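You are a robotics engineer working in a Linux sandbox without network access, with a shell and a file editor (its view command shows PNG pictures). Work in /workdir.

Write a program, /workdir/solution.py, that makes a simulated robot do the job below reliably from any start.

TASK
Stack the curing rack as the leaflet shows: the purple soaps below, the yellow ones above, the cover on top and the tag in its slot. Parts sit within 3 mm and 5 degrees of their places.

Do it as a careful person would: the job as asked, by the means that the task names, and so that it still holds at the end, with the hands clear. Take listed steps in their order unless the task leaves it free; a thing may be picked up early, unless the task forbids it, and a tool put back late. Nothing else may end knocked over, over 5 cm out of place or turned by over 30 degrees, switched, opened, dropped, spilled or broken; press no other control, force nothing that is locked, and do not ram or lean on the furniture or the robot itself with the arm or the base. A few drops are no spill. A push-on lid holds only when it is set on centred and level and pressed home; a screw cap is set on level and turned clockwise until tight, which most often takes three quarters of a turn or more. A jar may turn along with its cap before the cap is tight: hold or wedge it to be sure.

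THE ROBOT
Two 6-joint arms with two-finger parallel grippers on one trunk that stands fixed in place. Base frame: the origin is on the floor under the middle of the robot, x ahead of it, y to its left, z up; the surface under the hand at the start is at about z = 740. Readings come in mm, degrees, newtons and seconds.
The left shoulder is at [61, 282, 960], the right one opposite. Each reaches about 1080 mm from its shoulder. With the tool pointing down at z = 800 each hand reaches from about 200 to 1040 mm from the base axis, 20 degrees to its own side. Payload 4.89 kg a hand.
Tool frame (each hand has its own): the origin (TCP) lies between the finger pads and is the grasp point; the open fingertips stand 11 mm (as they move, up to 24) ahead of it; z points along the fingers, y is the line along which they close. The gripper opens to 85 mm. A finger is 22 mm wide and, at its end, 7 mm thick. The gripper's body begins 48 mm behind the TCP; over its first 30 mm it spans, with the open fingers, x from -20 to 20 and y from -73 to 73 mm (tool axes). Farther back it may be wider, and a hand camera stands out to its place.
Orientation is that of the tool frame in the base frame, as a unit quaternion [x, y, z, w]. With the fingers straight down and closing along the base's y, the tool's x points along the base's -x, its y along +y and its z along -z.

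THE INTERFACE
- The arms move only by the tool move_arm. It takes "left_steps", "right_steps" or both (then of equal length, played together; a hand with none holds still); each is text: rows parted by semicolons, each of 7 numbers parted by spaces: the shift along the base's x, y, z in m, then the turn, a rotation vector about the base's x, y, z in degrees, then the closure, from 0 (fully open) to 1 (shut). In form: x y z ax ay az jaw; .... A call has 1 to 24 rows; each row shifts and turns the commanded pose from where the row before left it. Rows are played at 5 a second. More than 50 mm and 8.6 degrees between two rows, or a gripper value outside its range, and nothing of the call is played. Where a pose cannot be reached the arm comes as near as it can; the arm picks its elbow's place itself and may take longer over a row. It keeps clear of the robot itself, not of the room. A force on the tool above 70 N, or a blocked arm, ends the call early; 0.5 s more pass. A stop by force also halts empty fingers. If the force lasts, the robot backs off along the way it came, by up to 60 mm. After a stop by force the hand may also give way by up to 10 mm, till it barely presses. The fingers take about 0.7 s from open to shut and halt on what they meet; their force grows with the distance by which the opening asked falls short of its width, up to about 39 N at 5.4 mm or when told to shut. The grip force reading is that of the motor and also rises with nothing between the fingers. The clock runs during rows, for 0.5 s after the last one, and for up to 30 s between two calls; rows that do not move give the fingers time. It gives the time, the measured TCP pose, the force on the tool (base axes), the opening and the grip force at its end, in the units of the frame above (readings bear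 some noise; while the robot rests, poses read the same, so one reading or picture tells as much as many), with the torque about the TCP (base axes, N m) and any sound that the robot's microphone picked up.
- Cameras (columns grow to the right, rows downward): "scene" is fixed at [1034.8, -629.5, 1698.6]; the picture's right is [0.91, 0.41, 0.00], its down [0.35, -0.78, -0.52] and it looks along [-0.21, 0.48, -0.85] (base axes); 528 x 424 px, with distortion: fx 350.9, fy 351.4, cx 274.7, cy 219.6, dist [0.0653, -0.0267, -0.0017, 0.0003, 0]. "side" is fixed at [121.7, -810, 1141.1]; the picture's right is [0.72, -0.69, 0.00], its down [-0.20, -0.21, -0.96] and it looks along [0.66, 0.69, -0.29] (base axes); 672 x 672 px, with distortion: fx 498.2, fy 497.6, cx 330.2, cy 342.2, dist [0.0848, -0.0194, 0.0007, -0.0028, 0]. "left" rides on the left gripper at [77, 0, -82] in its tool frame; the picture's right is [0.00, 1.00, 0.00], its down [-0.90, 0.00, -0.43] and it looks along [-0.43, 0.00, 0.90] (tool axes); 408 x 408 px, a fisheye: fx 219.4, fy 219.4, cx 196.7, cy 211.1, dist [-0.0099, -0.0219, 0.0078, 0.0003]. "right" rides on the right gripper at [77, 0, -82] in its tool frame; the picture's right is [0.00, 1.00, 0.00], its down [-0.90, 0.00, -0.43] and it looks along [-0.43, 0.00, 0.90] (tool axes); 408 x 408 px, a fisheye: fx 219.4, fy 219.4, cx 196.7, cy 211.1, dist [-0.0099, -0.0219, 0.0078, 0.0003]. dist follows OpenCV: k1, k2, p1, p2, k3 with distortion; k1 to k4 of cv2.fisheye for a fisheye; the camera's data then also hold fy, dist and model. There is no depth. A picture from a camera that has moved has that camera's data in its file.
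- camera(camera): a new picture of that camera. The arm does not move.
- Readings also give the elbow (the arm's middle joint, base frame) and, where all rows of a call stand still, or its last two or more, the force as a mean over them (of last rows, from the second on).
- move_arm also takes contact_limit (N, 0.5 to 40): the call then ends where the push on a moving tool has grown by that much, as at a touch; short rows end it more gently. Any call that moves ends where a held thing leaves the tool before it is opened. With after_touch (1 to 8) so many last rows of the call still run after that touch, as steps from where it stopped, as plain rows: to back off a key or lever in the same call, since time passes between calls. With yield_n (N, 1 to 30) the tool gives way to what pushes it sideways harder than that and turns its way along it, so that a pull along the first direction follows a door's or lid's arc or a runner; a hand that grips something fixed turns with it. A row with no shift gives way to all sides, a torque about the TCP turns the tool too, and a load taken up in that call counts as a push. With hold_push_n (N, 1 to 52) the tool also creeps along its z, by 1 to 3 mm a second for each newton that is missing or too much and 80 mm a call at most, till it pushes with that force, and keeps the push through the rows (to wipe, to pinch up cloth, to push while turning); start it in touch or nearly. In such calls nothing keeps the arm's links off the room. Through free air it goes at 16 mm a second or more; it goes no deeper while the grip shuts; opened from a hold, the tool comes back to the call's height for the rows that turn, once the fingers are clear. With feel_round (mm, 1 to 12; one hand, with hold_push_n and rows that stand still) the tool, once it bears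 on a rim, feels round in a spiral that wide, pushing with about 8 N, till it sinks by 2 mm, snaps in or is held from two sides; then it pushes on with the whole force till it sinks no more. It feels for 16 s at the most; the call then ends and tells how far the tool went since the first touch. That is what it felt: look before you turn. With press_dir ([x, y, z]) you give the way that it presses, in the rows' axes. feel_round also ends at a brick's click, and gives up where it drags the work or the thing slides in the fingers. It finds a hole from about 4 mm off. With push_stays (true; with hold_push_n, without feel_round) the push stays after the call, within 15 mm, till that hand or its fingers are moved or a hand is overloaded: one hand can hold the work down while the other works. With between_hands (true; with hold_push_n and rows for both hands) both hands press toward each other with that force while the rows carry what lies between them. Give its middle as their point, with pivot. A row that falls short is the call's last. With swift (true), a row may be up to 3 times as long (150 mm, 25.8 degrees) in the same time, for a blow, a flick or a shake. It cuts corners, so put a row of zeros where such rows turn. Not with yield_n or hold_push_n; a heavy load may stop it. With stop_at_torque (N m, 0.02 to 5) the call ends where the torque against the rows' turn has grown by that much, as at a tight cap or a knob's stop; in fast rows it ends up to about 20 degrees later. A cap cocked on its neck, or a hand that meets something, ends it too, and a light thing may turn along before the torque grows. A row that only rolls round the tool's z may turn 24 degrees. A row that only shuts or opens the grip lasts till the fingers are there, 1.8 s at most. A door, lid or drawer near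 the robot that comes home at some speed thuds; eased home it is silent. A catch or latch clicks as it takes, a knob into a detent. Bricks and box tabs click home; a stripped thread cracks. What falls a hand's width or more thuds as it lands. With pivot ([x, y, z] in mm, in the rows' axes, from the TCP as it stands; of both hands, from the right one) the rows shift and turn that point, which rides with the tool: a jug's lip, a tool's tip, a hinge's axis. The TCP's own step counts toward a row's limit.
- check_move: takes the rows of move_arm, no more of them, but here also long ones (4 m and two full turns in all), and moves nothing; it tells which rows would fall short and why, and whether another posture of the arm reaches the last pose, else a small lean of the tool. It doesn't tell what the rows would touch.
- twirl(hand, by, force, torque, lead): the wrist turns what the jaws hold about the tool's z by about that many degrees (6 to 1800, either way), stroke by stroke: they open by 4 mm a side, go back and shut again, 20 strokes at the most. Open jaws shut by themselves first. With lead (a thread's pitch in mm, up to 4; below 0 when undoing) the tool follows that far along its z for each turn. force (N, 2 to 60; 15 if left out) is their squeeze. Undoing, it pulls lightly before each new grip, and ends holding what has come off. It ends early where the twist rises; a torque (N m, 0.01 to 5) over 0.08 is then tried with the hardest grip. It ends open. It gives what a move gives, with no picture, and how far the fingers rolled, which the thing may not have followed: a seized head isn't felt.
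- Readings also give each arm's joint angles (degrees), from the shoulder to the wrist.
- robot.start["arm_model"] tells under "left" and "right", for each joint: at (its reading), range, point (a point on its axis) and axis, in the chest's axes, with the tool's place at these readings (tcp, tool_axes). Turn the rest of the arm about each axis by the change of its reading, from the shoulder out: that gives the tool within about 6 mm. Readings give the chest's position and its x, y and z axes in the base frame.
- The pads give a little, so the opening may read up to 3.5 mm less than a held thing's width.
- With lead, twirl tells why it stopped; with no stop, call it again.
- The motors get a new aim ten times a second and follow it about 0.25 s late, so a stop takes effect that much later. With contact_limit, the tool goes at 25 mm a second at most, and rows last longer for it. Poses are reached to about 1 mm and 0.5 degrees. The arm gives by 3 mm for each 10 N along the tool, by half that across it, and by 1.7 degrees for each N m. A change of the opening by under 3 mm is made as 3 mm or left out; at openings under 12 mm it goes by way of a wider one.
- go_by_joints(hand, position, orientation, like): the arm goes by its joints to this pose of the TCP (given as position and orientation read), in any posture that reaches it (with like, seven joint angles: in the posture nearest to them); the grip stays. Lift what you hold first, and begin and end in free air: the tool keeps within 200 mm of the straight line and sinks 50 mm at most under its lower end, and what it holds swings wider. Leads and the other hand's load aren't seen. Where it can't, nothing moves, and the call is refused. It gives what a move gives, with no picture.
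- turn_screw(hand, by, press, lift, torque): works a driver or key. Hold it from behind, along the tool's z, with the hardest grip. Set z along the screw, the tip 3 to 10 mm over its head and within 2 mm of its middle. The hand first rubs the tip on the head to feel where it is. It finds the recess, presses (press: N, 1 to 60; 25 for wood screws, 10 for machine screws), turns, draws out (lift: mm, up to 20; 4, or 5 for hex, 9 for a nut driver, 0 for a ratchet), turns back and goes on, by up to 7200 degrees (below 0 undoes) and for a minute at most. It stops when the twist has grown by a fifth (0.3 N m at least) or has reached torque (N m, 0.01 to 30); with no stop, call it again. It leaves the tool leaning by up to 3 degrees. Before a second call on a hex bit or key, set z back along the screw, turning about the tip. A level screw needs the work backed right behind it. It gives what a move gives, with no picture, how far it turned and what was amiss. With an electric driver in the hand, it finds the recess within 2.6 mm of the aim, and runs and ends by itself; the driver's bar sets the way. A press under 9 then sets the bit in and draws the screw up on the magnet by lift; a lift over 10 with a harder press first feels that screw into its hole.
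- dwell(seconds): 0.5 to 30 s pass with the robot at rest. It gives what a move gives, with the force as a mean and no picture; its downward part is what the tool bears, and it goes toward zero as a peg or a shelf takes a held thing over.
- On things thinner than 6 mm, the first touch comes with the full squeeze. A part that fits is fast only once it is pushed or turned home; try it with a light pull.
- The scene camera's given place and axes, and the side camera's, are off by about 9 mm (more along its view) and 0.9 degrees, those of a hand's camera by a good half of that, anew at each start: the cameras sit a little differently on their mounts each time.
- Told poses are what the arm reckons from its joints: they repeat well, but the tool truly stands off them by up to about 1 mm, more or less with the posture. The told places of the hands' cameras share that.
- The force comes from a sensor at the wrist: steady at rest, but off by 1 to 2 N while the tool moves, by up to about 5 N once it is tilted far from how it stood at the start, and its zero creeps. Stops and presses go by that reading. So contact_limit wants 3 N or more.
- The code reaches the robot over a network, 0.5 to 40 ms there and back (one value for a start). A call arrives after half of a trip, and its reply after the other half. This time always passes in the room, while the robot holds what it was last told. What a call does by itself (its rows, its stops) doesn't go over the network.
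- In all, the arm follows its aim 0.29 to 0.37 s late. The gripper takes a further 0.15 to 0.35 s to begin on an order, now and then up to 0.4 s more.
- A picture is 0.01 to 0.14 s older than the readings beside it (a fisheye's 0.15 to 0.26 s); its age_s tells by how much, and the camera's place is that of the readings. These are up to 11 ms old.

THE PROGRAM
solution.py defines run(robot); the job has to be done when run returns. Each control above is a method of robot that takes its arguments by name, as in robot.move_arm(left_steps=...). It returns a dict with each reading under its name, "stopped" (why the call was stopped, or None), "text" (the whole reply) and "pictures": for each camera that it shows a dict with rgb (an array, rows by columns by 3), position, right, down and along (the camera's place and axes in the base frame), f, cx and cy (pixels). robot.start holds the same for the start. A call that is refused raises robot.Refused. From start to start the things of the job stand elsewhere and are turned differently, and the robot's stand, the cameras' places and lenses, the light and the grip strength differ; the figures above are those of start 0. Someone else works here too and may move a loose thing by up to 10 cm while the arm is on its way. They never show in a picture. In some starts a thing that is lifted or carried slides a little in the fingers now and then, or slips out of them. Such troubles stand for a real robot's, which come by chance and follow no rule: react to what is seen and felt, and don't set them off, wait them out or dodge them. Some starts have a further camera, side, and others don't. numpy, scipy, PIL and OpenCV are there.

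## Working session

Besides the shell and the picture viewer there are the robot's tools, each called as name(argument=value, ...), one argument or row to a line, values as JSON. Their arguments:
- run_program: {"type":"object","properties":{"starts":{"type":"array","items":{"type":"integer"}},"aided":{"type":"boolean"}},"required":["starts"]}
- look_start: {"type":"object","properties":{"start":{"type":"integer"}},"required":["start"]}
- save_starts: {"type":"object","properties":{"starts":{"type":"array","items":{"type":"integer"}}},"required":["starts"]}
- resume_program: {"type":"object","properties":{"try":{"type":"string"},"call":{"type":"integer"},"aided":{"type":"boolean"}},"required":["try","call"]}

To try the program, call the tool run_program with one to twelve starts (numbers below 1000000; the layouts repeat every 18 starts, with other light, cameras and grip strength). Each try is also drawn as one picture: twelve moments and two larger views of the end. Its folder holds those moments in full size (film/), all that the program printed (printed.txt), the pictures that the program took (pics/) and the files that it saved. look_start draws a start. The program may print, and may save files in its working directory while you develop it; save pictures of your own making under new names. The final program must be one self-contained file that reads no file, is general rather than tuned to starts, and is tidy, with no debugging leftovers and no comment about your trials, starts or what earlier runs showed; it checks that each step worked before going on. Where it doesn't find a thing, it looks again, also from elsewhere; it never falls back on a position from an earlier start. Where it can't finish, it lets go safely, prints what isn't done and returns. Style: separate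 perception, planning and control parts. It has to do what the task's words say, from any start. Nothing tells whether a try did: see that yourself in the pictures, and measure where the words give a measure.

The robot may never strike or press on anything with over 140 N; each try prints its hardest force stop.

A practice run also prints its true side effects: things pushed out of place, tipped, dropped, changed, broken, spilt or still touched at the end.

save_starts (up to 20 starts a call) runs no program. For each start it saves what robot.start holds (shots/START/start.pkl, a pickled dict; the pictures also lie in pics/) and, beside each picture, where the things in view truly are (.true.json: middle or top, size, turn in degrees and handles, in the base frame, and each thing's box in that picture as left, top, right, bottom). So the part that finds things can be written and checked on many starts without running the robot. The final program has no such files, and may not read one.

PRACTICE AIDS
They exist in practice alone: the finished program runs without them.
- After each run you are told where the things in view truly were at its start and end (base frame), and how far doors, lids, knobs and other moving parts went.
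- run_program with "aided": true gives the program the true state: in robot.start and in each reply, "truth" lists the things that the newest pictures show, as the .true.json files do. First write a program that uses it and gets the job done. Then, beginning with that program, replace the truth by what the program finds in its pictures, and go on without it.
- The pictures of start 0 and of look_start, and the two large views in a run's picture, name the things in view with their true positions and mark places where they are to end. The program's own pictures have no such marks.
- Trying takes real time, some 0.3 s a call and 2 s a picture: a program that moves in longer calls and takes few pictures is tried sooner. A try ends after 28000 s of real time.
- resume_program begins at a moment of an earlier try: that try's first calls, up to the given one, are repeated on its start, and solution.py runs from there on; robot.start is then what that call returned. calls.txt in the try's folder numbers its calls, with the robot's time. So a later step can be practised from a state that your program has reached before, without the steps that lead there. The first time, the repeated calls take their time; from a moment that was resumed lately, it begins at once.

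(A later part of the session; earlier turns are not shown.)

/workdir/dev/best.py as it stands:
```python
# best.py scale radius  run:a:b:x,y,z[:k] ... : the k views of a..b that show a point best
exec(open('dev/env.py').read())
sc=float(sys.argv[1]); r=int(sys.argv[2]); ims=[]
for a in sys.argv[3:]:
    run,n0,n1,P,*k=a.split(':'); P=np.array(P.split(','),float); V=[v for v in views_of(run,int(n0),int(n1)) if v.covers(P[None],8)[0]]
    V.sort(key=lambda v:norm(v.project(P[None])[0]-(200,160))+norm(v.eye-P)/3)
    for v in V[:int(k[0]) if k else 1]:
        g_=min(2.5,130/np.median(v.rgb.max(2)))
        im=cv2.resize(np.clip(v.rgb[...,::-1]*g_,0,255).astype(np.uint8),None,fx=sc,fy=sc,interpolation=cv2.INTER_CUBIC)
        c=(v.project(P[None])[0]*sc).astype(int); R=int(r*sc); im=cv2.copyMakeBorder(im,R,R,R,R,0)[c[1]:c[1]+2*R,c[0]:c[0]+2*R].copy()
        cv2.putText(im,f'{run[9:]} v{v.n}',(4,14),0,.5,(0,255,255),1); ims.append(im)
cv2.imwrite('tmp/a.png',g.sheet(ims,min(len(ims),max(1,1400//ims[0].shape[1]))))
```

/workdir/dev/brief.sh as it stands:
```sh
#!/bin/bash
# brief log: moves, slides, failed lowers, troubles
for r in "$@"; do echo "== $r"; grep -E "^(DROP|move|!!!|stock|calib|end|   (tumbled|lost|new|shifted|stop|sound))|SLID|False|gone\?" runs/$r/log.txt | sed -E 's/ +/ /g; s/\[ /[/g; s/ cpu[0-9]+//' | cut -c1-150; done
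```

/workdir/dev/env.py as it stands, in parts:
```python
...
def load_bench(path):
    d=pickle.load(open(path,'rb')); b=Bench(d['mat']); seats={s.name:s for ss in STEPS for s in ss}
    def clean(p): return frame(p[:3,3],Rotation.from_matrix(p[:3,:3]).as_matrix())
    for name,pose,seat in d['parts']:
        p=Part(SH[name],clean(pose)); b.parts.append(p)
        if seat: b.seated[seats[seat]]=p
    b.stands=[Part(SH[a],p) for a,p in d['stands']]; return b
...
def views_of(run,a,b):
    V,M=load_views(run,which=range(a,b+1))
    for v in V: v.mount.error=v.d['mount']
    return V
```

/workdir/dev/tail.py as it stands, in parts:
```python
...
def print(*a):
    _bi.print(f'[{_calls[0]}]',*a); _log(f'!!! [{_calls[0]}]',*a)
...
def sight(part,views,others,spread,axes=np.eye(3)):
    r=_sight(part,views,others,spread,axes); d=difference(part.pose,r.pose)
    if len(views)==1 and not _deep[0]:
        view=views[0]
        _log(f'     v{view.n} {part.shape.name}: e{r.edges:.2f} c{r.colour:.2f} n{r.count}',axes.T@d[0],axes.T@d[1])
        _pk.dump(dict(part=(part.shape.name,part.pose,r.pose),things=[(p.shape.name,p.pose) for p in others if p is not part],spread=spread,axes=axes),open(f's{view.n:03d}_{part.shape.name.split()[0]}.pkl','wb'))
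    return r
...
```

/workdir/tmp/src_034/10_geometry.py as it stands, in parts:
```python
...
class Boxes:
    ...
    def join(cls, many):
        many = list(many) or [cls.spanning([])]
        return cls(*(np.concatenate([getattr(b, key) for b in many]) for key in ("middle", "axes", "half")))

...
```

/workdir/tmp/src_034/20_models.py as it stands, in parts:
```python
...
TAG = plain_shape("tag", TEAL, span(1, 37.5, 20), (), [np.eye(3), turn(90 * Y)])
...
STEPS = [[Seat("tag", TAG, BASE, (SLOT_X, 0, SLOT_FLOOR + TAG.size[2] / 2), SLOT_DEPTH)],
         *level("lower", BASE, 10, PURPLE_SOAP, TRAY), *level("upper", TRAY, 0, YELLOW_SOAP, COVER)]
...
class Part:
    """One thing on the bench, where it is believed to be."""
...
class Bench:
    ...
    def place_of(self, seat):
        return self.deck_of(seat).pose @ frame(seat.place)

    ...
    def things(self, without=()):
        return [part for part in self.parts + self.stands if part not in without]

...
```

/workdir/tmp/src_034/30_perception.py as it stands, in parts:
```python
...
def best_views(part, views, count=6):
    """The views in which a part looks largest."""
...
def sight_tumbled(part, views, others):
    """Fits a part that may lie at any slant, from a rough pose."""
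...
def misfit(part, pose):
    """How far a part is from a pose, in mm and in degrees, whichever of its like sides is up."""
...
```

run_program(
  starts=[50,53,56,58,61,63,64,66],
  aided=true,
)

```text
start 50: the program ran to its end; ended at 1056 s after 372 calls; force stops 0; side effects: none; picture: runs/034_start50/film.png
truly, at the start (base frame, mm): curing rack base middle [761.0, -17.0, 766.0], turned -90.0 degrees; fresh lavender soap middle [725.0, 164.0, 778.0], turned -87.0 degrees; rack post middle [637.0, 79.0, 795.0], turned -90.0 degrees; fresh lavender soap middle [725.0, 224.0, 778.0], turned -92.0 degrees; rack post middle [637.0, 134.0, 795.0], turned -90.0 degrees; fresh lavender soap middle [725.0, 284.0, 778.0], turned -89.0 degrees; rack post middle [637.0, 189.0, 795.0], turned -90.0 degrees; fresh lavender soap middle [726.0, 344.0, 778.0], turned -93.0 degrees; rack post middle [637.0, 244.0, 795.0], turned -90.0 degrees; fresh lemongrass soap middle [689.0, -454.0, 761.0], turned -90.0 degrees; rack post middle [636.0, -111.0, 795.0], turned -90.0 degrees; fresh lemongrass soap middle [718.0, -203.0, 762.0], turned -177.0 degrees; rack post middle [636.0, -166.0, 795.0], turned -90.0 degrees; fresh lemongrass soap middle [723.0, -316.0, 778.0], turned -89.0 degrees; rack post middle [636.0, -221.0, 795.0], turned -90.0 degrees; fresh lemongrass soap middle [627.0, -356.0, 762.0], turned 156.0 degrees
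truly, at the end (base frame, mm): curing rack base middle [761.0, -17.0, 766.0], turned -90.0 degrees; fresh lavender soap middle [725.0, 164.0, 778.0], turned -87.0 degrees; rack post middle [637.0, 79.0, 795.0], turned -90.0 degrees; fresh lavender soap middle [725.0, 224.0, 778.0], turned -92.0 degrees; rack post middle [637.0, 134.0, 795.0], turned -90.0 degrees; fresh lavender soap middle [725.0, 284.0, 778.0], turned -89.0 degrees; rack post middle [637.0, 189.0, 795.0], turned -90.0 degrees; fresh lavender soap middle [726.0, 344.0, 778.0], turned -93.0 degrees; rack post middle [637.0, 244.0, 795.0], turned -90.0 degrees; fresh lemongrass soap middle [689.0, -454.0, 761.0], turned -90.0 degrees; rack post middle [636.0, -111.0, 795.0], turned -90.0 degrees; fresh lemongrass soap middle [718.0, -203.0, 762.0], turned -177.0 degrees; rack post middle [636.0, -166.0, 795.0], turned -90.0 degrees; fresh lemongrass soap middle [723.0, -316.0, 778.0], turned -89.0 degrees; rack post middle [636.0, -221.0, 795.0], turned -90.0 degrees; fresh lemongrass soap middle [627.0, -356.0, 762.0], turned 156.0 degrees
[70] Trouble: the tag slipped out of the fingers.
[131] Trouble: no tag can be brought to its place.
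[191] Trouble: no tag can be brought to its place.
[251] Trouble: no tag can be brought to its place.
[311] Trouble: no tag can be brought to its place.
[371] Trouble: no tag can be brought to its place.
[372] Not done: tag, purple soap 1, purple soap 2, purple soap 3, purple soap 4, lower post 1, lower post 2, lower post 3, lower post 4, tray, yellow soap 1, yellow soap 2, yellow soap 3, yellow soap 4, upper post 1, upper post 2, upper post 3, upper post 4, cover.

start 53: the program ran to its end; ended at 1437 s after 573 calls; force stops 0; side effects: none; picture: runs/034_start53/film.png
truly, at the start (base frame, mm): curing rack base middle [754.0, -65.0, 766.0], turned -90.0 degrees; fresh lavender soap middle [581.0, 49.0, 760.0], turned -180.0 degrees; rack post middle [630.0, 30.0, 795.0], turned -90.0 degrees; fresh lavender soap middle [618.0, 304.0, 762.0], turned -177.0 degrees; rack post middle [630.0, 85.0, 795.0], turned -90.0 degrees; fresh lavender soap middle [718.0, 235.0, 778.0], turned -89.0 degrees; rack post middle [630.0, 140.0, 795.0], turned -90.0 degrees; fresh lavender soap middle [706.0, 330.0, 762.0], turned 122.0 degrees; rack post middle [630.0, 195.0, 795.0], turned -90.0 degrees; fresh lemongrass soap middle [736.0, -500.0, 761.0], turned -90.0 degrees; rack post middle [630.0, -160.0, 795.0], turned -90.0 degrees; fresh lemongrass soap middle [718.0, -305.0, 778.0], turned -92.0 degrees; rack post middle [630.0, -215.0, 795.0], turned -90.0 degrees; fresh lemongrass soap middle [726.0, -362.0, 762.0], turned -176.0 degrees; rack post middle [630.0, -270.0, 795.0], turned -90.0 degrees; fresh lemongrass soap middle [619.0, -421.0, 762.0], turned 177.0 degrees
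truly, at the end (base frame, mm): curing rack base middle [754.0, -64.0, 766.0], turned -90.0 degrees; fresh lavender soap middle [754.0, -41.0, 800.0], turned -90.0 degrees; rack post middle [700.0, 54.0, 818.0], turned -90.0 degrees; fresh lavender soap middle [755.0, -88.0, 800.0], turned 90.0 degrees; rack post middle [809.0, 54.0, 818.0], turned -74.0 degrees; fresh lavender soap middle [754.0, 8.0, 800.0], turned -90.0 degrees; rack post middle [700.0, 55.0, 912.0], turned -90.0 degrees; fresh lavender soap middle [756.0, -136.0, 800.0], turned 90.0 degrees; rack post middle [809.0, 55.0, 912.0], turned -107.0 degrees; fresh lemongrass soap middle [755.0, 9.0, 894.0], turned -90.0 degrees; rack post middle [701.0, -182.0, 818.0], turned -105.0 degrees; fresh lemongrass soap middle [755.0, -135.0, 894.0], turned -90.0 degrees; rack post middle [809.0, -182.0, 818.0], turned -105.0 degrees; fresh lemongrass soap middle [754.0, -87.0, 894.0], turned -90.0 degrees; rack post middle [701.0, -182.0, 912.0], turned -105.0 degrees; fresh lemongrass soap middle [754.0, -40.0, 894.0], turned -90.0 degrees
[459] Trouble: the post slipped out of the fingers.
[573] The rack is stacked.

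start 56: the program ran to its end; ended at 853 s after 314 calls; force stops 0; side effects: none; picture: runs/034_start56/film.png
truly, at the start (base frame, mm): curing rack base middle [588.0, 474.0, 766.0], turned -45.0 degrees; fresh lavender soap middle [436.0, 576.0, 778.0], turned -42.0 degrees; rack post middle [433.0, 454.0, 795.0], turned -45.0 degrees; fresh lavender soap middle [242.0, 603.0, 762.0], turned -174.0 degrees; rack post middle [395.0, 493.0, 795.0], turned -45.0 degrees; fresh lavender soap middle [411.0, 654.0, 762.0], turned -139.0 degrees; rack post middle [356.0, 532.0, 795.0], turned -45.0 degrees; fresh lavender soap middle [309.0, 762.0, 762.0], turned 156.0 degrees; rack post middle [317.0, 571.0, 795.0], turned -45.0 degrees; fresh lemongrass soap middle [689.0, 320.0, 778.0], turned -42.0 degrees; rack post middle [567.0, 319.0, 795.0], turned -45.0 degrees; fresh lemongrass soap middle [732.0, 278.0, 778.0], turned -47.0 degrees; rack post middle [606.0, 280.0, 795.0], turned -45.0 degrees; fresh lemongrass soap middle [701.0, 117.0, 761.0], turned -135.0 degrees; rack post middle [645.0, 241.0, 795.0], turned -45.0 degrees; fresh lemongrass soap middle [839.0, 221.0, 762.0], turned -139.0 degrees
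truly, at the end (base frame, mm): curing rack base middle [587.0, 472.0, 766.0], turned -45.0 degrees; fresh lavender soap middle [436.0, 576.0, 778.0], turned -42.0 degrees; rack post middle [433.0, 454.0, 795.0], turned -45.0 degrees; fresh lavender soap middle [242.0, 603.0, 762.0], turned -174.0 degrees; rack post middle [395.0, 493.0, 795.0], turned -45.0 degrees; fresh lavender soap middle [411.0, 654.0, 762.0], turned -139.0 degrees; rack post middle [356.0, 532.0, 795.0], turned -45.0 degrees; fresh lavender soap middle [309.0, 762.0, 762.0], turned 156.0 degrees; rack post middle [317.0, 571.0, 795.0], turned -45.0 degrees; fresh lemongrass soap middle [689.0, 320.0, 778.0], turned -42.0 degrees; rack post middle [567.0, 319.0, 795.0], turned -45.0 degrees; fresh lemongrass soap middle [732.0, 278.0, 778.0], turned -47.0 degrees; rack post middle [606.0, 280.0, 795.0], turned -45.0 degrees; fresh lemongrass soap middle [701.0, 117.0, 761.0], turned -135.0 degrees; rack post middle [645.0, 241.0, 795.0], turned -45.0 degrees; fresh lemongrass soap middle [839.0, 221.0, 762.0], turned -139.0 degrees
[49] Trouble: the tag slipped out of the fingers.
[103] Trouble: no tag can be brought to its place.
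[148] Trouble: the tag meets nothing beside its slot.
[208] Trouble: no tag can be brought to its place.
[249] Trouble: the tag meets nothing beside its slot.
[312] Trouble: no tag can be brought to its place.
[314] Not done: tag, purple soap 1, purple soap 2, purple soap 3, purple soap 4, lower post 1, lower post 2, lower post 3, lower post 4, tray, yellow soap 1, yellow soap 2, yellow soap 3, yellow soap 4, upper post 1, upper post 2, upper post 3, upper post 4, cover.

start 58: the program ran to its end; ended at 1603 s after 597 calls; force stops 0; side effects: wj rack post00 on the floor; picture: runs/034_start58/film.png
truly, at the start (base frame, mm): curing rack base middle [738.0, -21.0, 766.0], turned -82.0 degrees; fresh lavender soap middle [594.0, 353.0, 762.0], turned 177.0 degrees; rack post middle [630.0, 80.0, 795.0], turned -90.0 degrees; fresh lavender soap middle [718.0, 225.0, 778.0], turned -92.0 degrees; rack post middle [630.0, 135.0, 795.0], turned -90.0 degrees; fresh lavender soap middle [718.0, 285.0, 778.0], turned -89.0 degrees; rack post middle [630.0, 190.0, 795.0], turned -90.0 degrees; fresh lavender soap middle [718.0, 345.0, 778.0], turned -93.0 degrees; rack post middle [630.0, 245.0, 795.0], turned -90.0 degrees; fresh lemongrass soap middle [718.0, -195.0, 778.0], turned -87.0 degrees; rack post middle [630.0, -110.0, 795.0], turned -90.0 degrees; fresh lemongrass soap middle [719.0, -242.0, 762.0], turned 170.0 degrees; rack post middle [630.0, -165.0, 795.0], turned -90.0 degrees; fresh lemongrass soap middle [718.0, -315.0, 778.0], turned -89.0 degrees; rack post middle [630.0, -220.0, 795.0], turned -90.0 degrees; fresh lemongrass soap middle [667.0, -407.0, 762.0], turned -72.0 degrees
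truly, at the end (base frame, mm): curing rack base middle [748.0, -12.0, 766.0], turned -88.0 degrees; fresh lavender soap middle [751.0, -84.0, 800.0], turned 92.0 degrees; rack post middle [227.0, -501.0, 10.0], turned 154.0 degrees; fresh lavender soap middle [756.0, 63.0, 795.0], turned -101.0 degrees; rack post middle [630.0, 135.0, 795.0], turned -92.0 degrees; fresh lavender soap middle [751.0, -36.0, 800.0], turned -88.0 degrees; rack post middle [813.0, 109.0, 822.0], turned -20.0 degrees; fresh lavender soap middle [749.0, 12.0, 800.0], turned -89.0 degrees; rack post middle [630.0, 245.0, 795.0], turned -90.0 degrees; fresh lemongrass soap middle [718.0, -195.0, 778.0], turned -87.0 degrees; rack post middle [642.0, -63.0, 762.0], turned 141.0 degrees; fresh lemongrass soap middle [719.0, -242.0, 762.0], turned 170.0 degrees; rack post middle [776.0, -181.0, 759.0], turned 45.0 degrees; fresh lemongrass soap middle [718.0, -315.0, 778.0], turned -89.0 degrees; rack post middle [630.0, -220.0, 795.0], turned -90.0 degrees; fresh lemongrass soap middle [667.0, -407.0, 762.0], turned -72.0 degrees
[70] Trouble: the tag slipped out of the fingers.
[267] Trouble: the post slipped out of the fingers.
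[330] Trouble: the post slipped out of the fingers.
[374] Trouble: the post slipped out of the fingers.
[415] Trouble: the post slipped out of the fingers.
[476] Trouble: no tag can be brought to its place.
[536] Trouble: no tag can be brought to its place.
[596] Trouble: no tag can be brought to its place.
[597] Not done: tag, lower post 1, lower post 2, lower post 3, lower post 4, tray, yellow soap 1, yellow soap 2, yellow soap 3, yellow soap 4, upper post 1, upper post 2, upper post 3, upper post 4, cover.

start 61: the program ran to its end; ended at 1054 s after 373 calls; force stops 0; side effects: none; picture: runs/034_start61/film.png
truly, at the start (base frame, mm): curing rack base middle [754.0, 35.0, 766.0], turned -90.0 degrees; fresh lavender soap middle [721.0, 197.0, 778.0], turned -99.0 degrees; rack post middle [630.0, 130.0, 795.0], turned -90.0 degrees; fresh lavender soap middle [715.0, 262.0, 762.0], turned -174.0 degrees; rack post middle [630.0, 185.0, 795.0], turned -90.0 degrees; fresh lavender soap middle [718.0, 335.0, 778.0], turned -89.0 degrees; rack post middle [630.0, 240.0, 795.0], turned -90.0 degrees; fresh lavender soap middle [743.0, 438.0, 762.0], turned 102.0 degrees; rack post middle [630.0, 295.0, 795.0], turned -90.0 degrees; fresh lemongrass soap middle [677.0, -327.0, 762.0], turned -174.0 degrees; rack post middle [630.0, -60.0, 795.0], turned -90.0 degrees; fresh lemongrass soap middle [701.0, -185.0, 762.0], turned -174.0 degrees; rack post middle [630.0, -115.0, 795.0], turned -90.0 degrees; fresh lemongrass soap middle [585.0, -314.0, 761.0], turned -180.0 degrees; rack post middle [630.0, -170.0, 795.0], turned -90.0 degrees; fresh lemongrass soap middle [729.0, -399.0, 761.0], turned -90.0 degrees
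truly, at the end (base frame, mm): curing rack base middle [754.0, 35.0, 766.0], turned -90.0 degrees; fresh lavender soap middle [721.0, 197.0, 778.0], turned -99.0 degrees; rack post middle [630.0, 130.0, 795.0], turned -90.0 degrees; fresh lavender soap middle [715.0, 262.0, 762.0], turned -174.0 degrees; rack post middle [630.0, 185.0, 795.0], turned -90.0 degrees; fresh lavender soap middle [718.0, 335.0, 778.0], turned -89.0 degrees; rack post middle [630.0, 240.0, 795.0], turned -90.0 degrees; fresh lavender soap middle [743.0, 438.0, 762.0], turned 102.0 degrees; rack post middle [630.0, 295.0, 795.0], turned -90.0 degrees; fresh lemongrass soap middle [677.0, -327.0, 762.0], turned -174.0 degrees; rack post middle [630.0, -60.0, 795.0], turned -90.0 degrees; fresh lemongrass soap middle [701.0, -185.0, 762.0], turned -174.0 degrees; rack post middle [630.0, -115.0, 795.0], turned -90.0 degrees; fresh lemongrass soap middle [585.0, -314.0, 761.0], turned -180.0 degrees; rack post middle [630.0, -170.0, 795.0], turned -90.0 degrees; fresh lemongrass soap middle [729.0, -399.0, 761.0], turned -90.0 degrees
[69] Trouble: the tag slipped out of the fingers.
[132] Trouble: no tag can be brought to its place.
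[192] Trouble: no tag can be brought to its place.
[252] Trouble: no tag can be brought to its place.
[312] Trouble: no tag can be brought to its place.
[372] Trouble: no tag can be brought to its place.
[373] Not done: tag, purple soap 1, purple soap 2, purple soap 3, purple soap 4, lower post 1, lower post 2, lower post 3, lower post 4, tray, yellow soap 1, yellow soap 2, yellow soap 3, yellow soap 4, upper post 1, upper post 2, upper post 3, upper post 4, cover.

start 63: the program ran to its end; ended at 2187 s after 794 calls; force stops 0; side effects: none; picture: runs/034_start63/film.png
truly, at the start (base frame, mm): curing rack base middle [838.0, -28.0, 766.0], turned -90.0 degrees; fresh lavender soap middle [781.0, 260.0, 762.0], turned 176.0 degrees; rack post middle [714.0, 68.0, 795.0], turned -90.0 degrees; fresh lavender soap middle [753.0, 412.0, 760.0], turned 90.0 degrees; rack post middle [714.0, 123.0, 795.0], turned -90.0 degrees; fresh lavender soap middle [822.0, 405.0, 762.0], turned 90.0 degrees; rack post middle [715.0, 178.0, 795.0], turned -90.0 degrees; fresh lavender soap middle [804.0, 332.0, 778.0], turned -93.0 degrees; rack post middle [715.0, 233.0, 795.0], turned -90.0 degrees; fresh lemongrass soap middle [800.0, -208.0, 778.0], turned -87.0 degrees; rack post middle [713.0, -122.0, 795.0], turned -90.0 degrees; fresh lemongrass soap middle [800.0, -268.0, 778.0], turned -92.0 degrees; rack post middle [712.0, -177.0, 795.0], turned -90.0 degrees; fresh lemongrass soap middle [745.0, -446.0, 762.0], turned -95.0 degrees; rack post middle [712.0, -232.0, 795.0], turned -90.0 degrees; fresh lemongrass soap middle [728.0, -358.0, 762.0], turned 176.0 degrees
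truly, at the end (base frame, mm): curing rack base middle [838.0, -28.0, 766.0], turned -90.0 degrees; fresh lavender soap middle [840.0, -64.0, 803.0], turned 90.0 degrees; rack post middle [785.0, 91.0, 818.0], turned -76.0 degrees; fresh lavender soap middle [839.0, -23.0, 800.0], turned -90.0 degrees; rack post middle [844.0, 70.0, 789.0], turned -90.0 degrees; fresh lavender soap middle [840.0, -101.0, 800.0], turned -90.0 degrees; rack post middle [715.0, 178.0, 795.0], turned -90.0 degrees; fresh lavender soap middle [840.0, 49.0, 800.0], turned -90.0 degrees; rack post middle [715.0, 233.0, 795.0], turned -90.0 degrees; fresh lemongrass soap middle [800.0, -208.0, 778.0], turned -87.0 degrees; rack post middle [784.0, -146.0, 818.0], turned -106.0 degrees; fresh lemongrass soap middle [800.0, -268.0, 778.0], turned -92.0 degrees; rack post middle [892.0, -146.0, 818.0], turned -73.0 degrees; fresh lemongrass soap middle [745.0, -446.0, 762.0], turned -95.0 degrees; rack post middle [712.0, -232.0, 795.0], turned -90.0 degrees; fresh lemongrass soap middle [728.0, -358.0, 762.0], turned 176.0 degrees
[124] Trouble: the purple soap slipped out of the fingers.
[265] Trouble: the purple soap slipped out of the fingers.
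[386] Trouble: the post slipped out of the fingers.
[485] Trouble: the tray slipped out of the fingers.
[527] Trouble: the purple soap slipped out of the fingers.
[606] Trouble: no purple soap can be brought to its place.
[668] Trouble: no purple soap can be brought to its place.
[730] Trouble: no purple soap can be brought to its place.
[792] Trouble: no purple soap can be brought to its place.
[794] Not done: purple soap 3, lower post 1, tray, yellow soap 1, yellow soap 2, yellow soap 3, yellow soap 4, upper post 1, upper post 2, upper post 3, upper post 4, cover.

start 64: the program ran to its end; ended at 3411 s after 1286 calls; force stops 0; side effects: wj rack post01 on the floor; wj rack post12 on the floor; picture: runs/034_start64/film.png
truly, at the start (base frame, mm): curing rack base middle [804.0, 35.0, 766.0], turned -90.0 degrees; fresh lavender soap middle [652.0, 393.0, 762.0], turned -166.0 degrees; rack post middle [680.0, 130.0, 795.0], turned -90.0 degrees; fresh lavender soap middle [794.0, 254.0, 762.0], turned -178.0 degrees; rack post middle [680.0, 185.0, 795.0], turned -90.0 degrees; fresh lavender soap middle [768.0, 335.0, 778.0], turned -89.0 degrees; rack post middle [680.0, 240.0, 795.0], turned -90.0 degrees; fresh lavender soap middle [792.0, 429.0, 762.0], turned 99.0 degrees; rack post middle [680.0, 295.0, 795.0], turned -90.0 degrees; fresh lemongrass soap middle [768.0, -145.0, 778.0], turned -87.0 degrees; rack post middle [680.0, -60.0, 795.0], turned -90.0 degrees; fresh lemongrass soap middle [734.0, -231.0, 762.0], turned -178.0 degrees; rack post middle [680.0, -115.0, 795.0], turned -90.0 degrees; fresh lemongrass soap middle [666.0, -343.0, 762.0], turned 175.0 degrees; rack post middle [680.0, -170.0, 795.0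], turned -90.0 degrees; fresh lemongrass soap middle [768.0, -376.0, 762.0], turned -86.0 degrees
truly, at the end (base frame, mm): curing rack base middle [804.0, 35.0, 766.0], turned -90.0 degrees; fresh lavender soap middle [806.0, 59.0, 800.0], turned 90.0 degrees; rack post middle [751.0, 153.0, 818.0], turned 119.0 degrees; fresh lavender soap middle [805.0, 11.0, 800.0], turned 90.0 degrees; rack post middle [295.0, -500.0, 10.0], turned 2.0 degrees; fresh lavender soap middle [805.0, 107.0, 800.0], turned -90.0 degrees; rack post middle [859.0, 153.0, 818.0], turned -75.0 degrees; fresh lavender soap middle [804.0, -37.0, 800.0], turned -90.0 degrees; rack post middle [751.0, 153.0, 912.0], turned -105.0 degrees; fresh lemongrass soap middle [806.0, 107.0, 894.0], turned 90.0 degrees; rack post middle [751.0, -83.0, 818.0], turned -99.0 degrees; fresh lemongrass soap middle [807.0, 10.0, 894.0], turned -90.0 degrees; rack post middle [859.0, -83.0, 818.0], turned -106.0 degrees; fresh lemongrass soap middle [806.0, -38.0, 894.0], turned -90.0 degrees; rack post middle [735.0, -306.0, 10.0], turned 40.0 degrees; fresh lemongrass soap middle [806.0, 59.0, 894.0], turned -90.0 degrees
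[133] Trouble: the purple soap slipped out of the fingers.
[298] Trouble: the post slipped out of the fingers.
[359] Trouble: the post slipped out of the fingers.
[528] Trouble: the yellow soap slipped out of the fingers.
[643] Trouble: the right hand was stopped: stopped in row 11 (right hand): the force on the tool changed by as much as was asked; the commanded pose now lies on the row's line, as far along as the tool got.
[758] Trouble: the yellow soap slipped out of the fingers.
[873] Trouble: the post slipped out of the fingers.
[978] Trouble: no post can be brought to its place.
[1040] Trouble: no post can be brought to its place.
[1101] Trouble: no post can be brought to its place.
[1162] Trouble: no post can be brought to its place.
[1223] Trouble: no post can be brought to its place.
[1284] Trouble: no post can be brought to its place.
[1286] Not done: upper post 1, upper post 2, cover.

start 66: the program ran to its end; ended at 2765 s after 1064 calls; force stops 0; side effects: wj rack soap11 on the floor; picture: runs/034_start66/film.png
truly, at the start (base frame, mm): curing rack base middle [804.0, -50.0, 766.0], turned -91.0 degrees; fresh lavender soap middle [779.0, 173.0, 762.0], turned 176.0 degrees; rack post middle [680.0, 46.0, 795.0], turned -91.0 degrees; fresh lavender soap middle [638.0, 306.0, 761.0], turned 179.0 degrees; rack post middle [681.0, 101.0, 795.0], turned -91.0 degrees; fresh lavender soap middle [771.0, 250.0, 778.0], turned -90.0 degrees; rack post middle [682.0, 156.0, 795.0], turned -91.0 degrees; fresh lavender soap middle [780.0, 333.0, 762.0], turned 176.0 degrees; rack post middle [682.0, 211.0, 795.0], turned -91.0 degrees; fresh lemongrass soap middle [765.0, -230.0, 778.0], turned -88.0 degrees; rack post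 middle [678.0, -144.0, 795.0], turned -91.0 degrees; fresh lemongrass soap middle [665.0, -442.0, 762.0], turned -174.0 degrees; rack post middle [678.0, -199.0, 795.0], turned -91.0 degrees; fresh lemongrass soap middle [703.0, -357.0, 762.0], turned 176.0 degrees; rack post middle [677.0, -254.0, 795.0], turned -91.0 degrees; fresh lemongrass soap middle [776.0, -473.0, 762.0], turned -82.0 degrees
truly, at the end (base frame, mm): curing rack base middle [801.0, -53.0, 766.0], turned -92.0 degrees; fresh lavender soap middle [802.0, -78.0, 800.0], turned 88.0 degrees; rack post middle [712.0, 91.0, 759.0], turned -156.0 degrees; fresh lavender soap middle [803.0, -30.0, 800.0], turned 88.0 degrees; rack post middle [751.0, 67.0, 818.0], turned -92.0 degrees; fresh lavender soap middle [803.0, 19.0, 800.0], turned -92.0 degrees; rack post middle [859.0, 63.0, 818.0], turned -92.0 degrees; fresh lavender soap middle [801.0, -125.0, 800.0], turned 89.0 degrees; rack post middle [682.0, 211.0, 795.0], turned -91.0 degrees; fresh lemongrass soap middle [799.0, -125.0, 894.0], turned -92.0 degrees; rack post middle [704.0, -202.0, 759.0], turned -32.0 degrees; fresh lemongrass soap middle [480.0, -481.0, 13.0], turned 73.0 degrees; rack post middle [745.0, -170.0, 818.0], turned -165.0 degrees; fresh lemongrass soap middle [802.0, -29.0, 894.0], turned -92.0 degrees; rack post middle [853.0, -173.0, 818.0], turned -107.0 degrees; fresh lemongrass soap middle [802.0, 19.0, 894.0], turned -91.0 degrees
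[164] Trouble: the purple soap slipped out of the fingers.
[270] Trouble: the post slipped out of the fingers.
[331] Trouble: the post slipped out of the fingers.
[449] Trouble: the tray slipped out of the fingers.
[499] Trouble: the tray slipped out of the fingers.
[598] Trouble: the yellow soap slipped out of the fingers.
[667] Trouble: the yellow soap slipped out of the fingers.
[752] Trouble: no yellow soap can be brought to its place.
[814] Trouble: no yellow soap can be brought to its place.
[876] Trouble: no yellow soap can be brought to its place.
[938] Trouble: no yellow soap can be brought to its place.
[1000] Trouble: no yellow soap can be brought to its place.
[1062] Trouble: no yellow soap can be brought to its place.
[1064] Not done: yellow soap 3, upper post 1, upper post 2, upper post 3, upper post 4, cover.
```

```bash
cd /workdir; for r in 50 56 61; do dev/brief.sh 034_start$r | grep -v "calib\|gone" | head -22; done; dev/brief.sh 034_start58 | grep -v "calib\|gone" | head -70
```

```text
== 034_start50
stock [57] v0-23 lacking {} stands 9
move [57] t296 tag [631. -16. 769.] tag left 2.0 [-0. 0. -1.] [-0. -0. -1.]
DROP tag from [700. -16. 823.] row 6 of 9
!!! [70] Trouble: the tag slipped out of the fingers.
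 tumbled tag None
stock [103] v26-39 lacking {'tag': 1} stands 9
 tumbled tag None
stock [131] v40-39 lacking {'tag': 1} stands 9
!!! [131] Trouble: no tag can be brought to its place.
 tumbled tag None
stock [163] v52-65 lacking {'tag': 1} stands 9
 tumbled tag (array([705., -16., 786.]), array([0.34, 0.02, 0.94]))
stock [191] v66-65 lacking {} stands 9
 new tag [705. -16. 786.] [-0.34 0.02 -0.94]
!!! [191] Trouble: no tag can be brought to its place.
 tumbled tag None
stock [223] v78-91 lacking {'tag': 1} stands 9
 lost tag [705. -16. 786.]
 tumbled tag None
stock [251] v92-91 lacking {'tag': 1} stands 9
!!! [251] Trouble: no tag can be brought to its place.
== 034_start56
stock [37] v0-16 lacking {} stands 9
move [37] t182 tag [497. 382. 769.] tag left 2.0 [-0. 0. -1.] [0. 0. -1.]
DROP tag from [546. 431. 823.] row 6 of 9
!!! [49] Trouble: the tag slipped out of the fingers.
 tumbled tag None
stock [79] v19-32 lacking {'tag': 1} stands 9
 tumbled tag None
stock [103] v33-32 lacking {'tag': 1} stands 9
!!! [103] Trouble: no tag can be brought to its place.
stock [132] v44-57 lacking {} stands 9
 new tag [535. 430. 769.] [0. -0. 1.]
move [132] t480 tag [535. 430. 769.] tag left 2.0 [0. 0. -1.] [0. -0. -1.]
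move [135] t494 tag [542. 437. 769.] tag left 2.0 [-0. -0. -1.] [0. -0. -1.]
!!! [148] Trouble: the tag meets nothing beside its slot.
 tumbled tag None
stock [179] v63-73 lacking {'tag': 1} stands 9
 lost tag [541. 436. 769.]
 tumbled tag None
stock [208] v74-73 lacking {'tag': 1} stands 9
!!! [208] Trouble: no tag can be brought to its place.
stock [232] v88-98 lacking {} stands 9
== 034_start61
stock [57] v0-23 lacking {} stands 9
move [57] t282 tag [624. 35. 769.] tag right 2.0 [-0. 0. -1.] [-0. -0. -1.]
DROP tag from [693. 35. 823.] row 6 of 9
!!! [69] Trouble: the tag slipped out of the fingers.
 tumbled tag None
stock [104] v26-39 lacking {'tag': 1} stands 9
 tumbled tag None
stock [132] v40-39 lacking {'tag': 1} stands 9
!!! [132] Trouble: no tag can be brought to its place.
 tumbled tag None
stock [164] v52-65 lacking {'tag': 1} stands 9
 tumbled tag None
stock [192] v66-65 lacking {'tag': 1} stands 9
!!! [192] Trouble: no tag can be brought to its place.
 tumbled tag None
stock [224] v78-91 lacking {'tag': 1} stands 9
 tumbled tag None
stock [252] v92-91 lacking {'tag': 1} stands 9
!!! [252] Trouble: no tag can be brought to its place.
 tumbled tag None
stock [284] v104-117 lacking {'tag': 1} stands 9
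== 034_start58
stock [57] v0-23 lacking {} stands 9
move [57] t299 tag [624. -16. 769.] tag left 2.0 [-0. -0. -1.] [-0. 0. -1.]
DROP tag from [625. -16. 829.] row 4 of 17
!!! [70] Trouble: the tag slipped out of the fingers.
stock [103] v26-39 lacking {} stands 9
 new tag [625. -16. 769.] [-0. 0. 1.]
move [103] t407 tag [625. -16. 769.] tag right 2.0 [-0. 0. -1.] [-0. -0. -1.]
move [126] t469 purple soap [718. 225. 778.] purple soap 4 left 26.0 [-0. -0. -1.] [-0. 0. -1.]
move [148] t517 purple soap [718. 285. 778.] purple soap 2 left 26.0 [-0. -0. -1.] [-0. 0. -1.]
move [169] t560 purple soap [718. 345. 778.] purple soap 3 left 26.0 [-0. -0. -1.] [-0. 0. -1.]
move [190] t605 purple soap [594. 353. 762.] None left 80.0 [0.04 0.42 -0.91] [-0.45 -0.78 -0.42]
move [208] t650 purple soap [723. 195. 778.] purple soap 1 left 26.0 [-0. -0. -1.] [-0. 0. -1.]
move [229] t703 post [630. 80. 795.] lower post 3 right 20.0 [-0. -0. -1.] [-0. 0. -1.]
move [252] t765 post [631. -167. 795.] lower post 4 left 20.0 [-0.01 -0.01 -1. ] [-0. 0. -1.]
DROP post from [655. -159. 861.] row 4 of 13
!!! [267] Trouble: the post slipped out of the fingers.
stock [297] v75-86 lacking {} stands 9
 new post [673. -157. 795.] [0. -0. 1.]
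move [297] t886 post [673. -157. 795.] lower post 4 left 20.0 [0. -0. -1.] [-0. 0. -1.]
move [318] t964 post [631. 135. 795.] lower post 1 left 20.0 [0. 0. -1.] [-0. 0. -1.]
DROP post from [631. 135. 890.] row 5 of 21
 sound [329] heard: thud
!!! [330] Trouble: the post slipped out of the fingers.
stock [362] v94-107 lacking {} stands 9
 new post [631. 134. 795.] [0. -0. 1.]
move [362] t1078 post [631. -112. 795.] lower post 2 right 20.0 [-0. -0. -1.] [-0. -0. -1.]
DROP post from [631. -112. 925.] row 7 of 24
 sound [373] heard: thud
!!! [374] Trouble: the post slipped out of the fingers.
stock [403] v110-121 lacking {} stands 9
 new post [643. -64. 761.] [-1. 0. -0.04]
move [403] t1208 post [630. 190. 795.] lower post 1 left 20.0 [-0. -0. -1.] [-0. -0. -1.]
DROP post from [774. 104. 928.] row 17 of 21
 sound [414] heard: thud, thud, thud, thud
 sound [415] heard: thud, thud
!!! [415] Trouble: the post slipped out of the fingers.
 tumbled post None
 tumbled tag None
stock [448] v124-137 lacking {'post': 2, 'tag': 1} stands 9
 shifted base [740. -21. 748.] [10. 7.3 -0.1]
 shifted purple soap [730. 50. 799.] [18.1 8. -0.1]
 shifted purple soap [736. 2. 799.] [12.7 7.5 -0.1]
 shifted purple soap [743. -45. 799.] [7.2 7. -0.1]
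 shifted purple soap [750. -93. 799.] [1.8 6.6 -0.1]
 lost post [670. 88. 817.]
 lost tag [680. -30. 784.]
 lost post [703. -146. 817.]
 new post [777. -182. 759.] [-1. 0. 0.]
 tumbled post None
 tumbled tag None
stock [476] v138-137 lacking {'post': 2, 'tag': 1} stands 9
!!! [476] Trouble: no tag can be brought to its place.
 tumbled post None
 tumbled tag None
stock [508] v150-163 lacking {'post': 2, 'tag': 1} stands 9
 tumbled post None
 tumbled tag None
stock [536] v164-163 lacking {'post': 2, 'tag': 1} stands 9
!!! [536] Trouble: no tag can be brought to its place.
 tumbled post None
 tumbled tag None
stock [568] v176-189 lacking {'post': 2, 'tag': 1} stands 9
 tumbled post None
 tumbled tag None
stock [596] v190-189 lacking {'post': 2, 'tag': 1} stands 9
!!! [596] Trouble: no tag can be brought to its place.
!!! [597] Not done: tag, lower post 1, lower post 2, lower post 3, lower post 4, tray, yellow soap 1, yellow soap 2, yellow soap 3, yellow soap 4, upp
end 597 1914
```

```bash
cd /workdir && python3 dev/best.py 4 43 034_start50:26:51:703,-16,785:4 034_start56:19:43:543,431,780:4 034_start61:26:51:695,35,785:4
```

```text
(no output)
```

View /workdir/tmp/a.png

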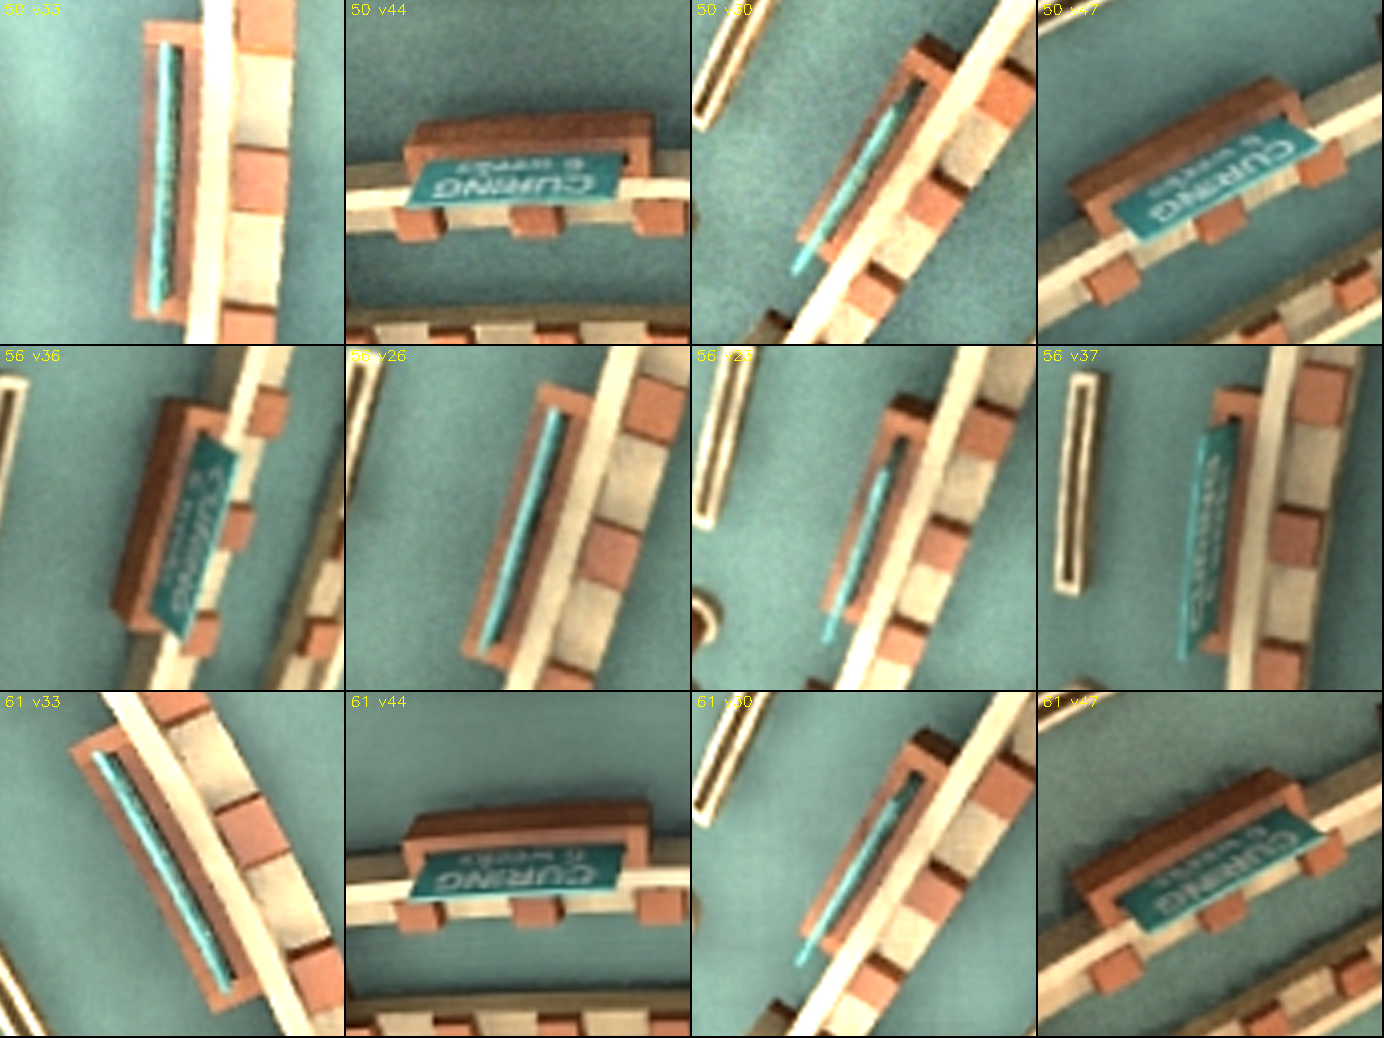

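```bash
cd /workdir && cat > dev/t50.py <<'E'
exec(open('dev/env.py').read())
for run,a,z in [('034_start50',26,39),('034_start50',40,51),('034_start56',19,32),('034_start56',33,43),('034_start61',26,39),('034_start61',40,51),('031_start64',26,39),('031_start66',26,39)]:
    b=load_bench(f'runs/{run}/b{a:03d}_after.pkl'); V=views_of(run,a,z); pl=b.place_of(STEPS[0][0]); p=Part(TAG,pl); bv=best_views(p,V)
    f=lambda s: f'e{s.edges:.2f} c{s.colour:.2f} n{s.count} %.1f/%.1f'%misfit(p,s.pose)
    print(run[4:],a,[v.n for v in bv],f(sight(p,bv,b.things(),(1,1,1,1,3,1))),'|',f(sight(p,bv,b.things(),(2,)*6)),'|',f(sight_tumbled(p,V,b.things())))
    print('      ',' '.join(f'{s.edges:.2f}/{s.colour:.2f}/{s.count}' for v in bv for s in [sight(p,[v],b.things(),(.5,)*6)]))
E
python3 dev/t50.py; grep -h "^review" runs/030_start6*/log.txt | grep -o "tg e[^|]*" | head -20
```

```text
start50 26 [32, 31, 28, 33, 30, 27] e0.44 c0.21 n635 0.4/1.2 | e0.62 c0.24 n557 2.4/0.6 | e0.67 c0.28 n628 4.0/3.8
       0.69/0.49/100 0.61/0.33/112 0.61/0.20/103 0.52/0.15/108 0.48/0.07/151 0.56/0.10/57
start50 40 [47, 44, 45, 46, 48, 43] e0.70 c0.61 n522 0.4/0.7 | e0.69 c0.61 n524 0.6/0.4 | e0.69 c0.61 n521 0.6/1.1
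       0.65/0.73/114 0.70/0.73/115 0.53/0.38/32 0.87/0.42/39 0.66/0.61/112 0.71/0.62/112
start56 19 [25, 24, 26, 27, 23, 32] e0.49 c0.22 n545 0.5/1.2 | e0.58 c0.18 n646 0.8/0.6 | e0.64 c0.27 n597 1.5/4.3
       0.56/0.41/100 0.66/0.29/111 0.41/0.22/108 0.40/0.25/123 0.45/0.01/151 0.23/0.15/52
start56 33 [39, 36, 38, 37, 34, 35] e0.64 c0.32 n681 0.3/0.8 | e0.65 c0.30 n668 1.8/0.4 | e0.65 c0.30 n667 2.1/1.3
       0.67/0.59/115 0.56/0.48/113 0.80/0.40/117 0.57/0.22/116 0.55/0.10/112 0.59/0.08/112
start61 26 [32, 31, 28, 33, 30, 34] e0.57 c0.28 n629 0.3/2.8 | e0.50 c0.23 n627 1.2/0.7 | e0.66 c0.27 n572 1.0/4.3
       0.71/0.66/100 0.91/0.39/45 0.59/0.17/63 0.37/0.27/108 0.56/0.06/151 0.51/0.12/151
start61 40 [47, 44, 45, 46, 48, 43] e0.76 c0.54 n618 0.4/0.3 | e0.75 c0.53 n612 0.9/0.5 | e0.76 c0.52 n610 1.4/0.3
       0.64/0.68/114 0.76/0.68/114 0.88/0.43/114 0.71/0.32/55 0.67/0.46/112 0.77/0.57/112
start64 26 [33, 34, 30, 27, 29] e0.47 c0.02 n600 0.2/0.9 | e0.51 c0.01 n549 0.7/0.7 | e0.59 c0.02 n580 1.9/4.0
       0.43/0.04/104 0.42/0.03/151 0.46/0.02/151 0.64/-0.01/112 0.52/0.00/147
start66 26 [32, 35, 31, 33, 34, 30] e0.52 c0.34 n725 1.7/2.4 | e0.65 c0.37 n614 2.5/0.7 | e0.66 c0.33 n606 3.8/1.4
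       0.73/0.43/100 0.77/0.41/112 0.45/0.38/112 0.55/0.04/108 0.31/0.11/130 0.31/0.09/151
tg e0.62 c0.73 n226 1.2/0.4 
tg e0.51 c0.29 n611 1.6/2.2 
tg e0.60 c0.77 n222 1.5/0.4 
tg e0.63 c0.43 n228 1.5/1.3 
tg e0.87 c0.73 n224 1.0/0.5 
tg e0.57 c0.43 n234 1.4/0.7 
tg e0.64 c0.70 n228 1.5/0.6 
tg e0.49 c0.42 n228 2.5/0.6 
tg e0.67 c0.71 n226 1.5/0.3 
tg e0.52 c0.31 n228 1.3/0.5 
tg e0.65 c0.67 n226 1.0/0.3 
tg e0.48 c0.23 n229 0.9/0.8 
tg e0.52 c0.31 n587 0.6/0.9 
tg e0.64 c0.73 n226 1.1/0.3 
tg e0.48 c0.46 n232 2.3/0.3 
tg e0.59 c0.65 n229 1.7/0.2 
tg e0.44 c0.22 n234 2.5/0.5 
```

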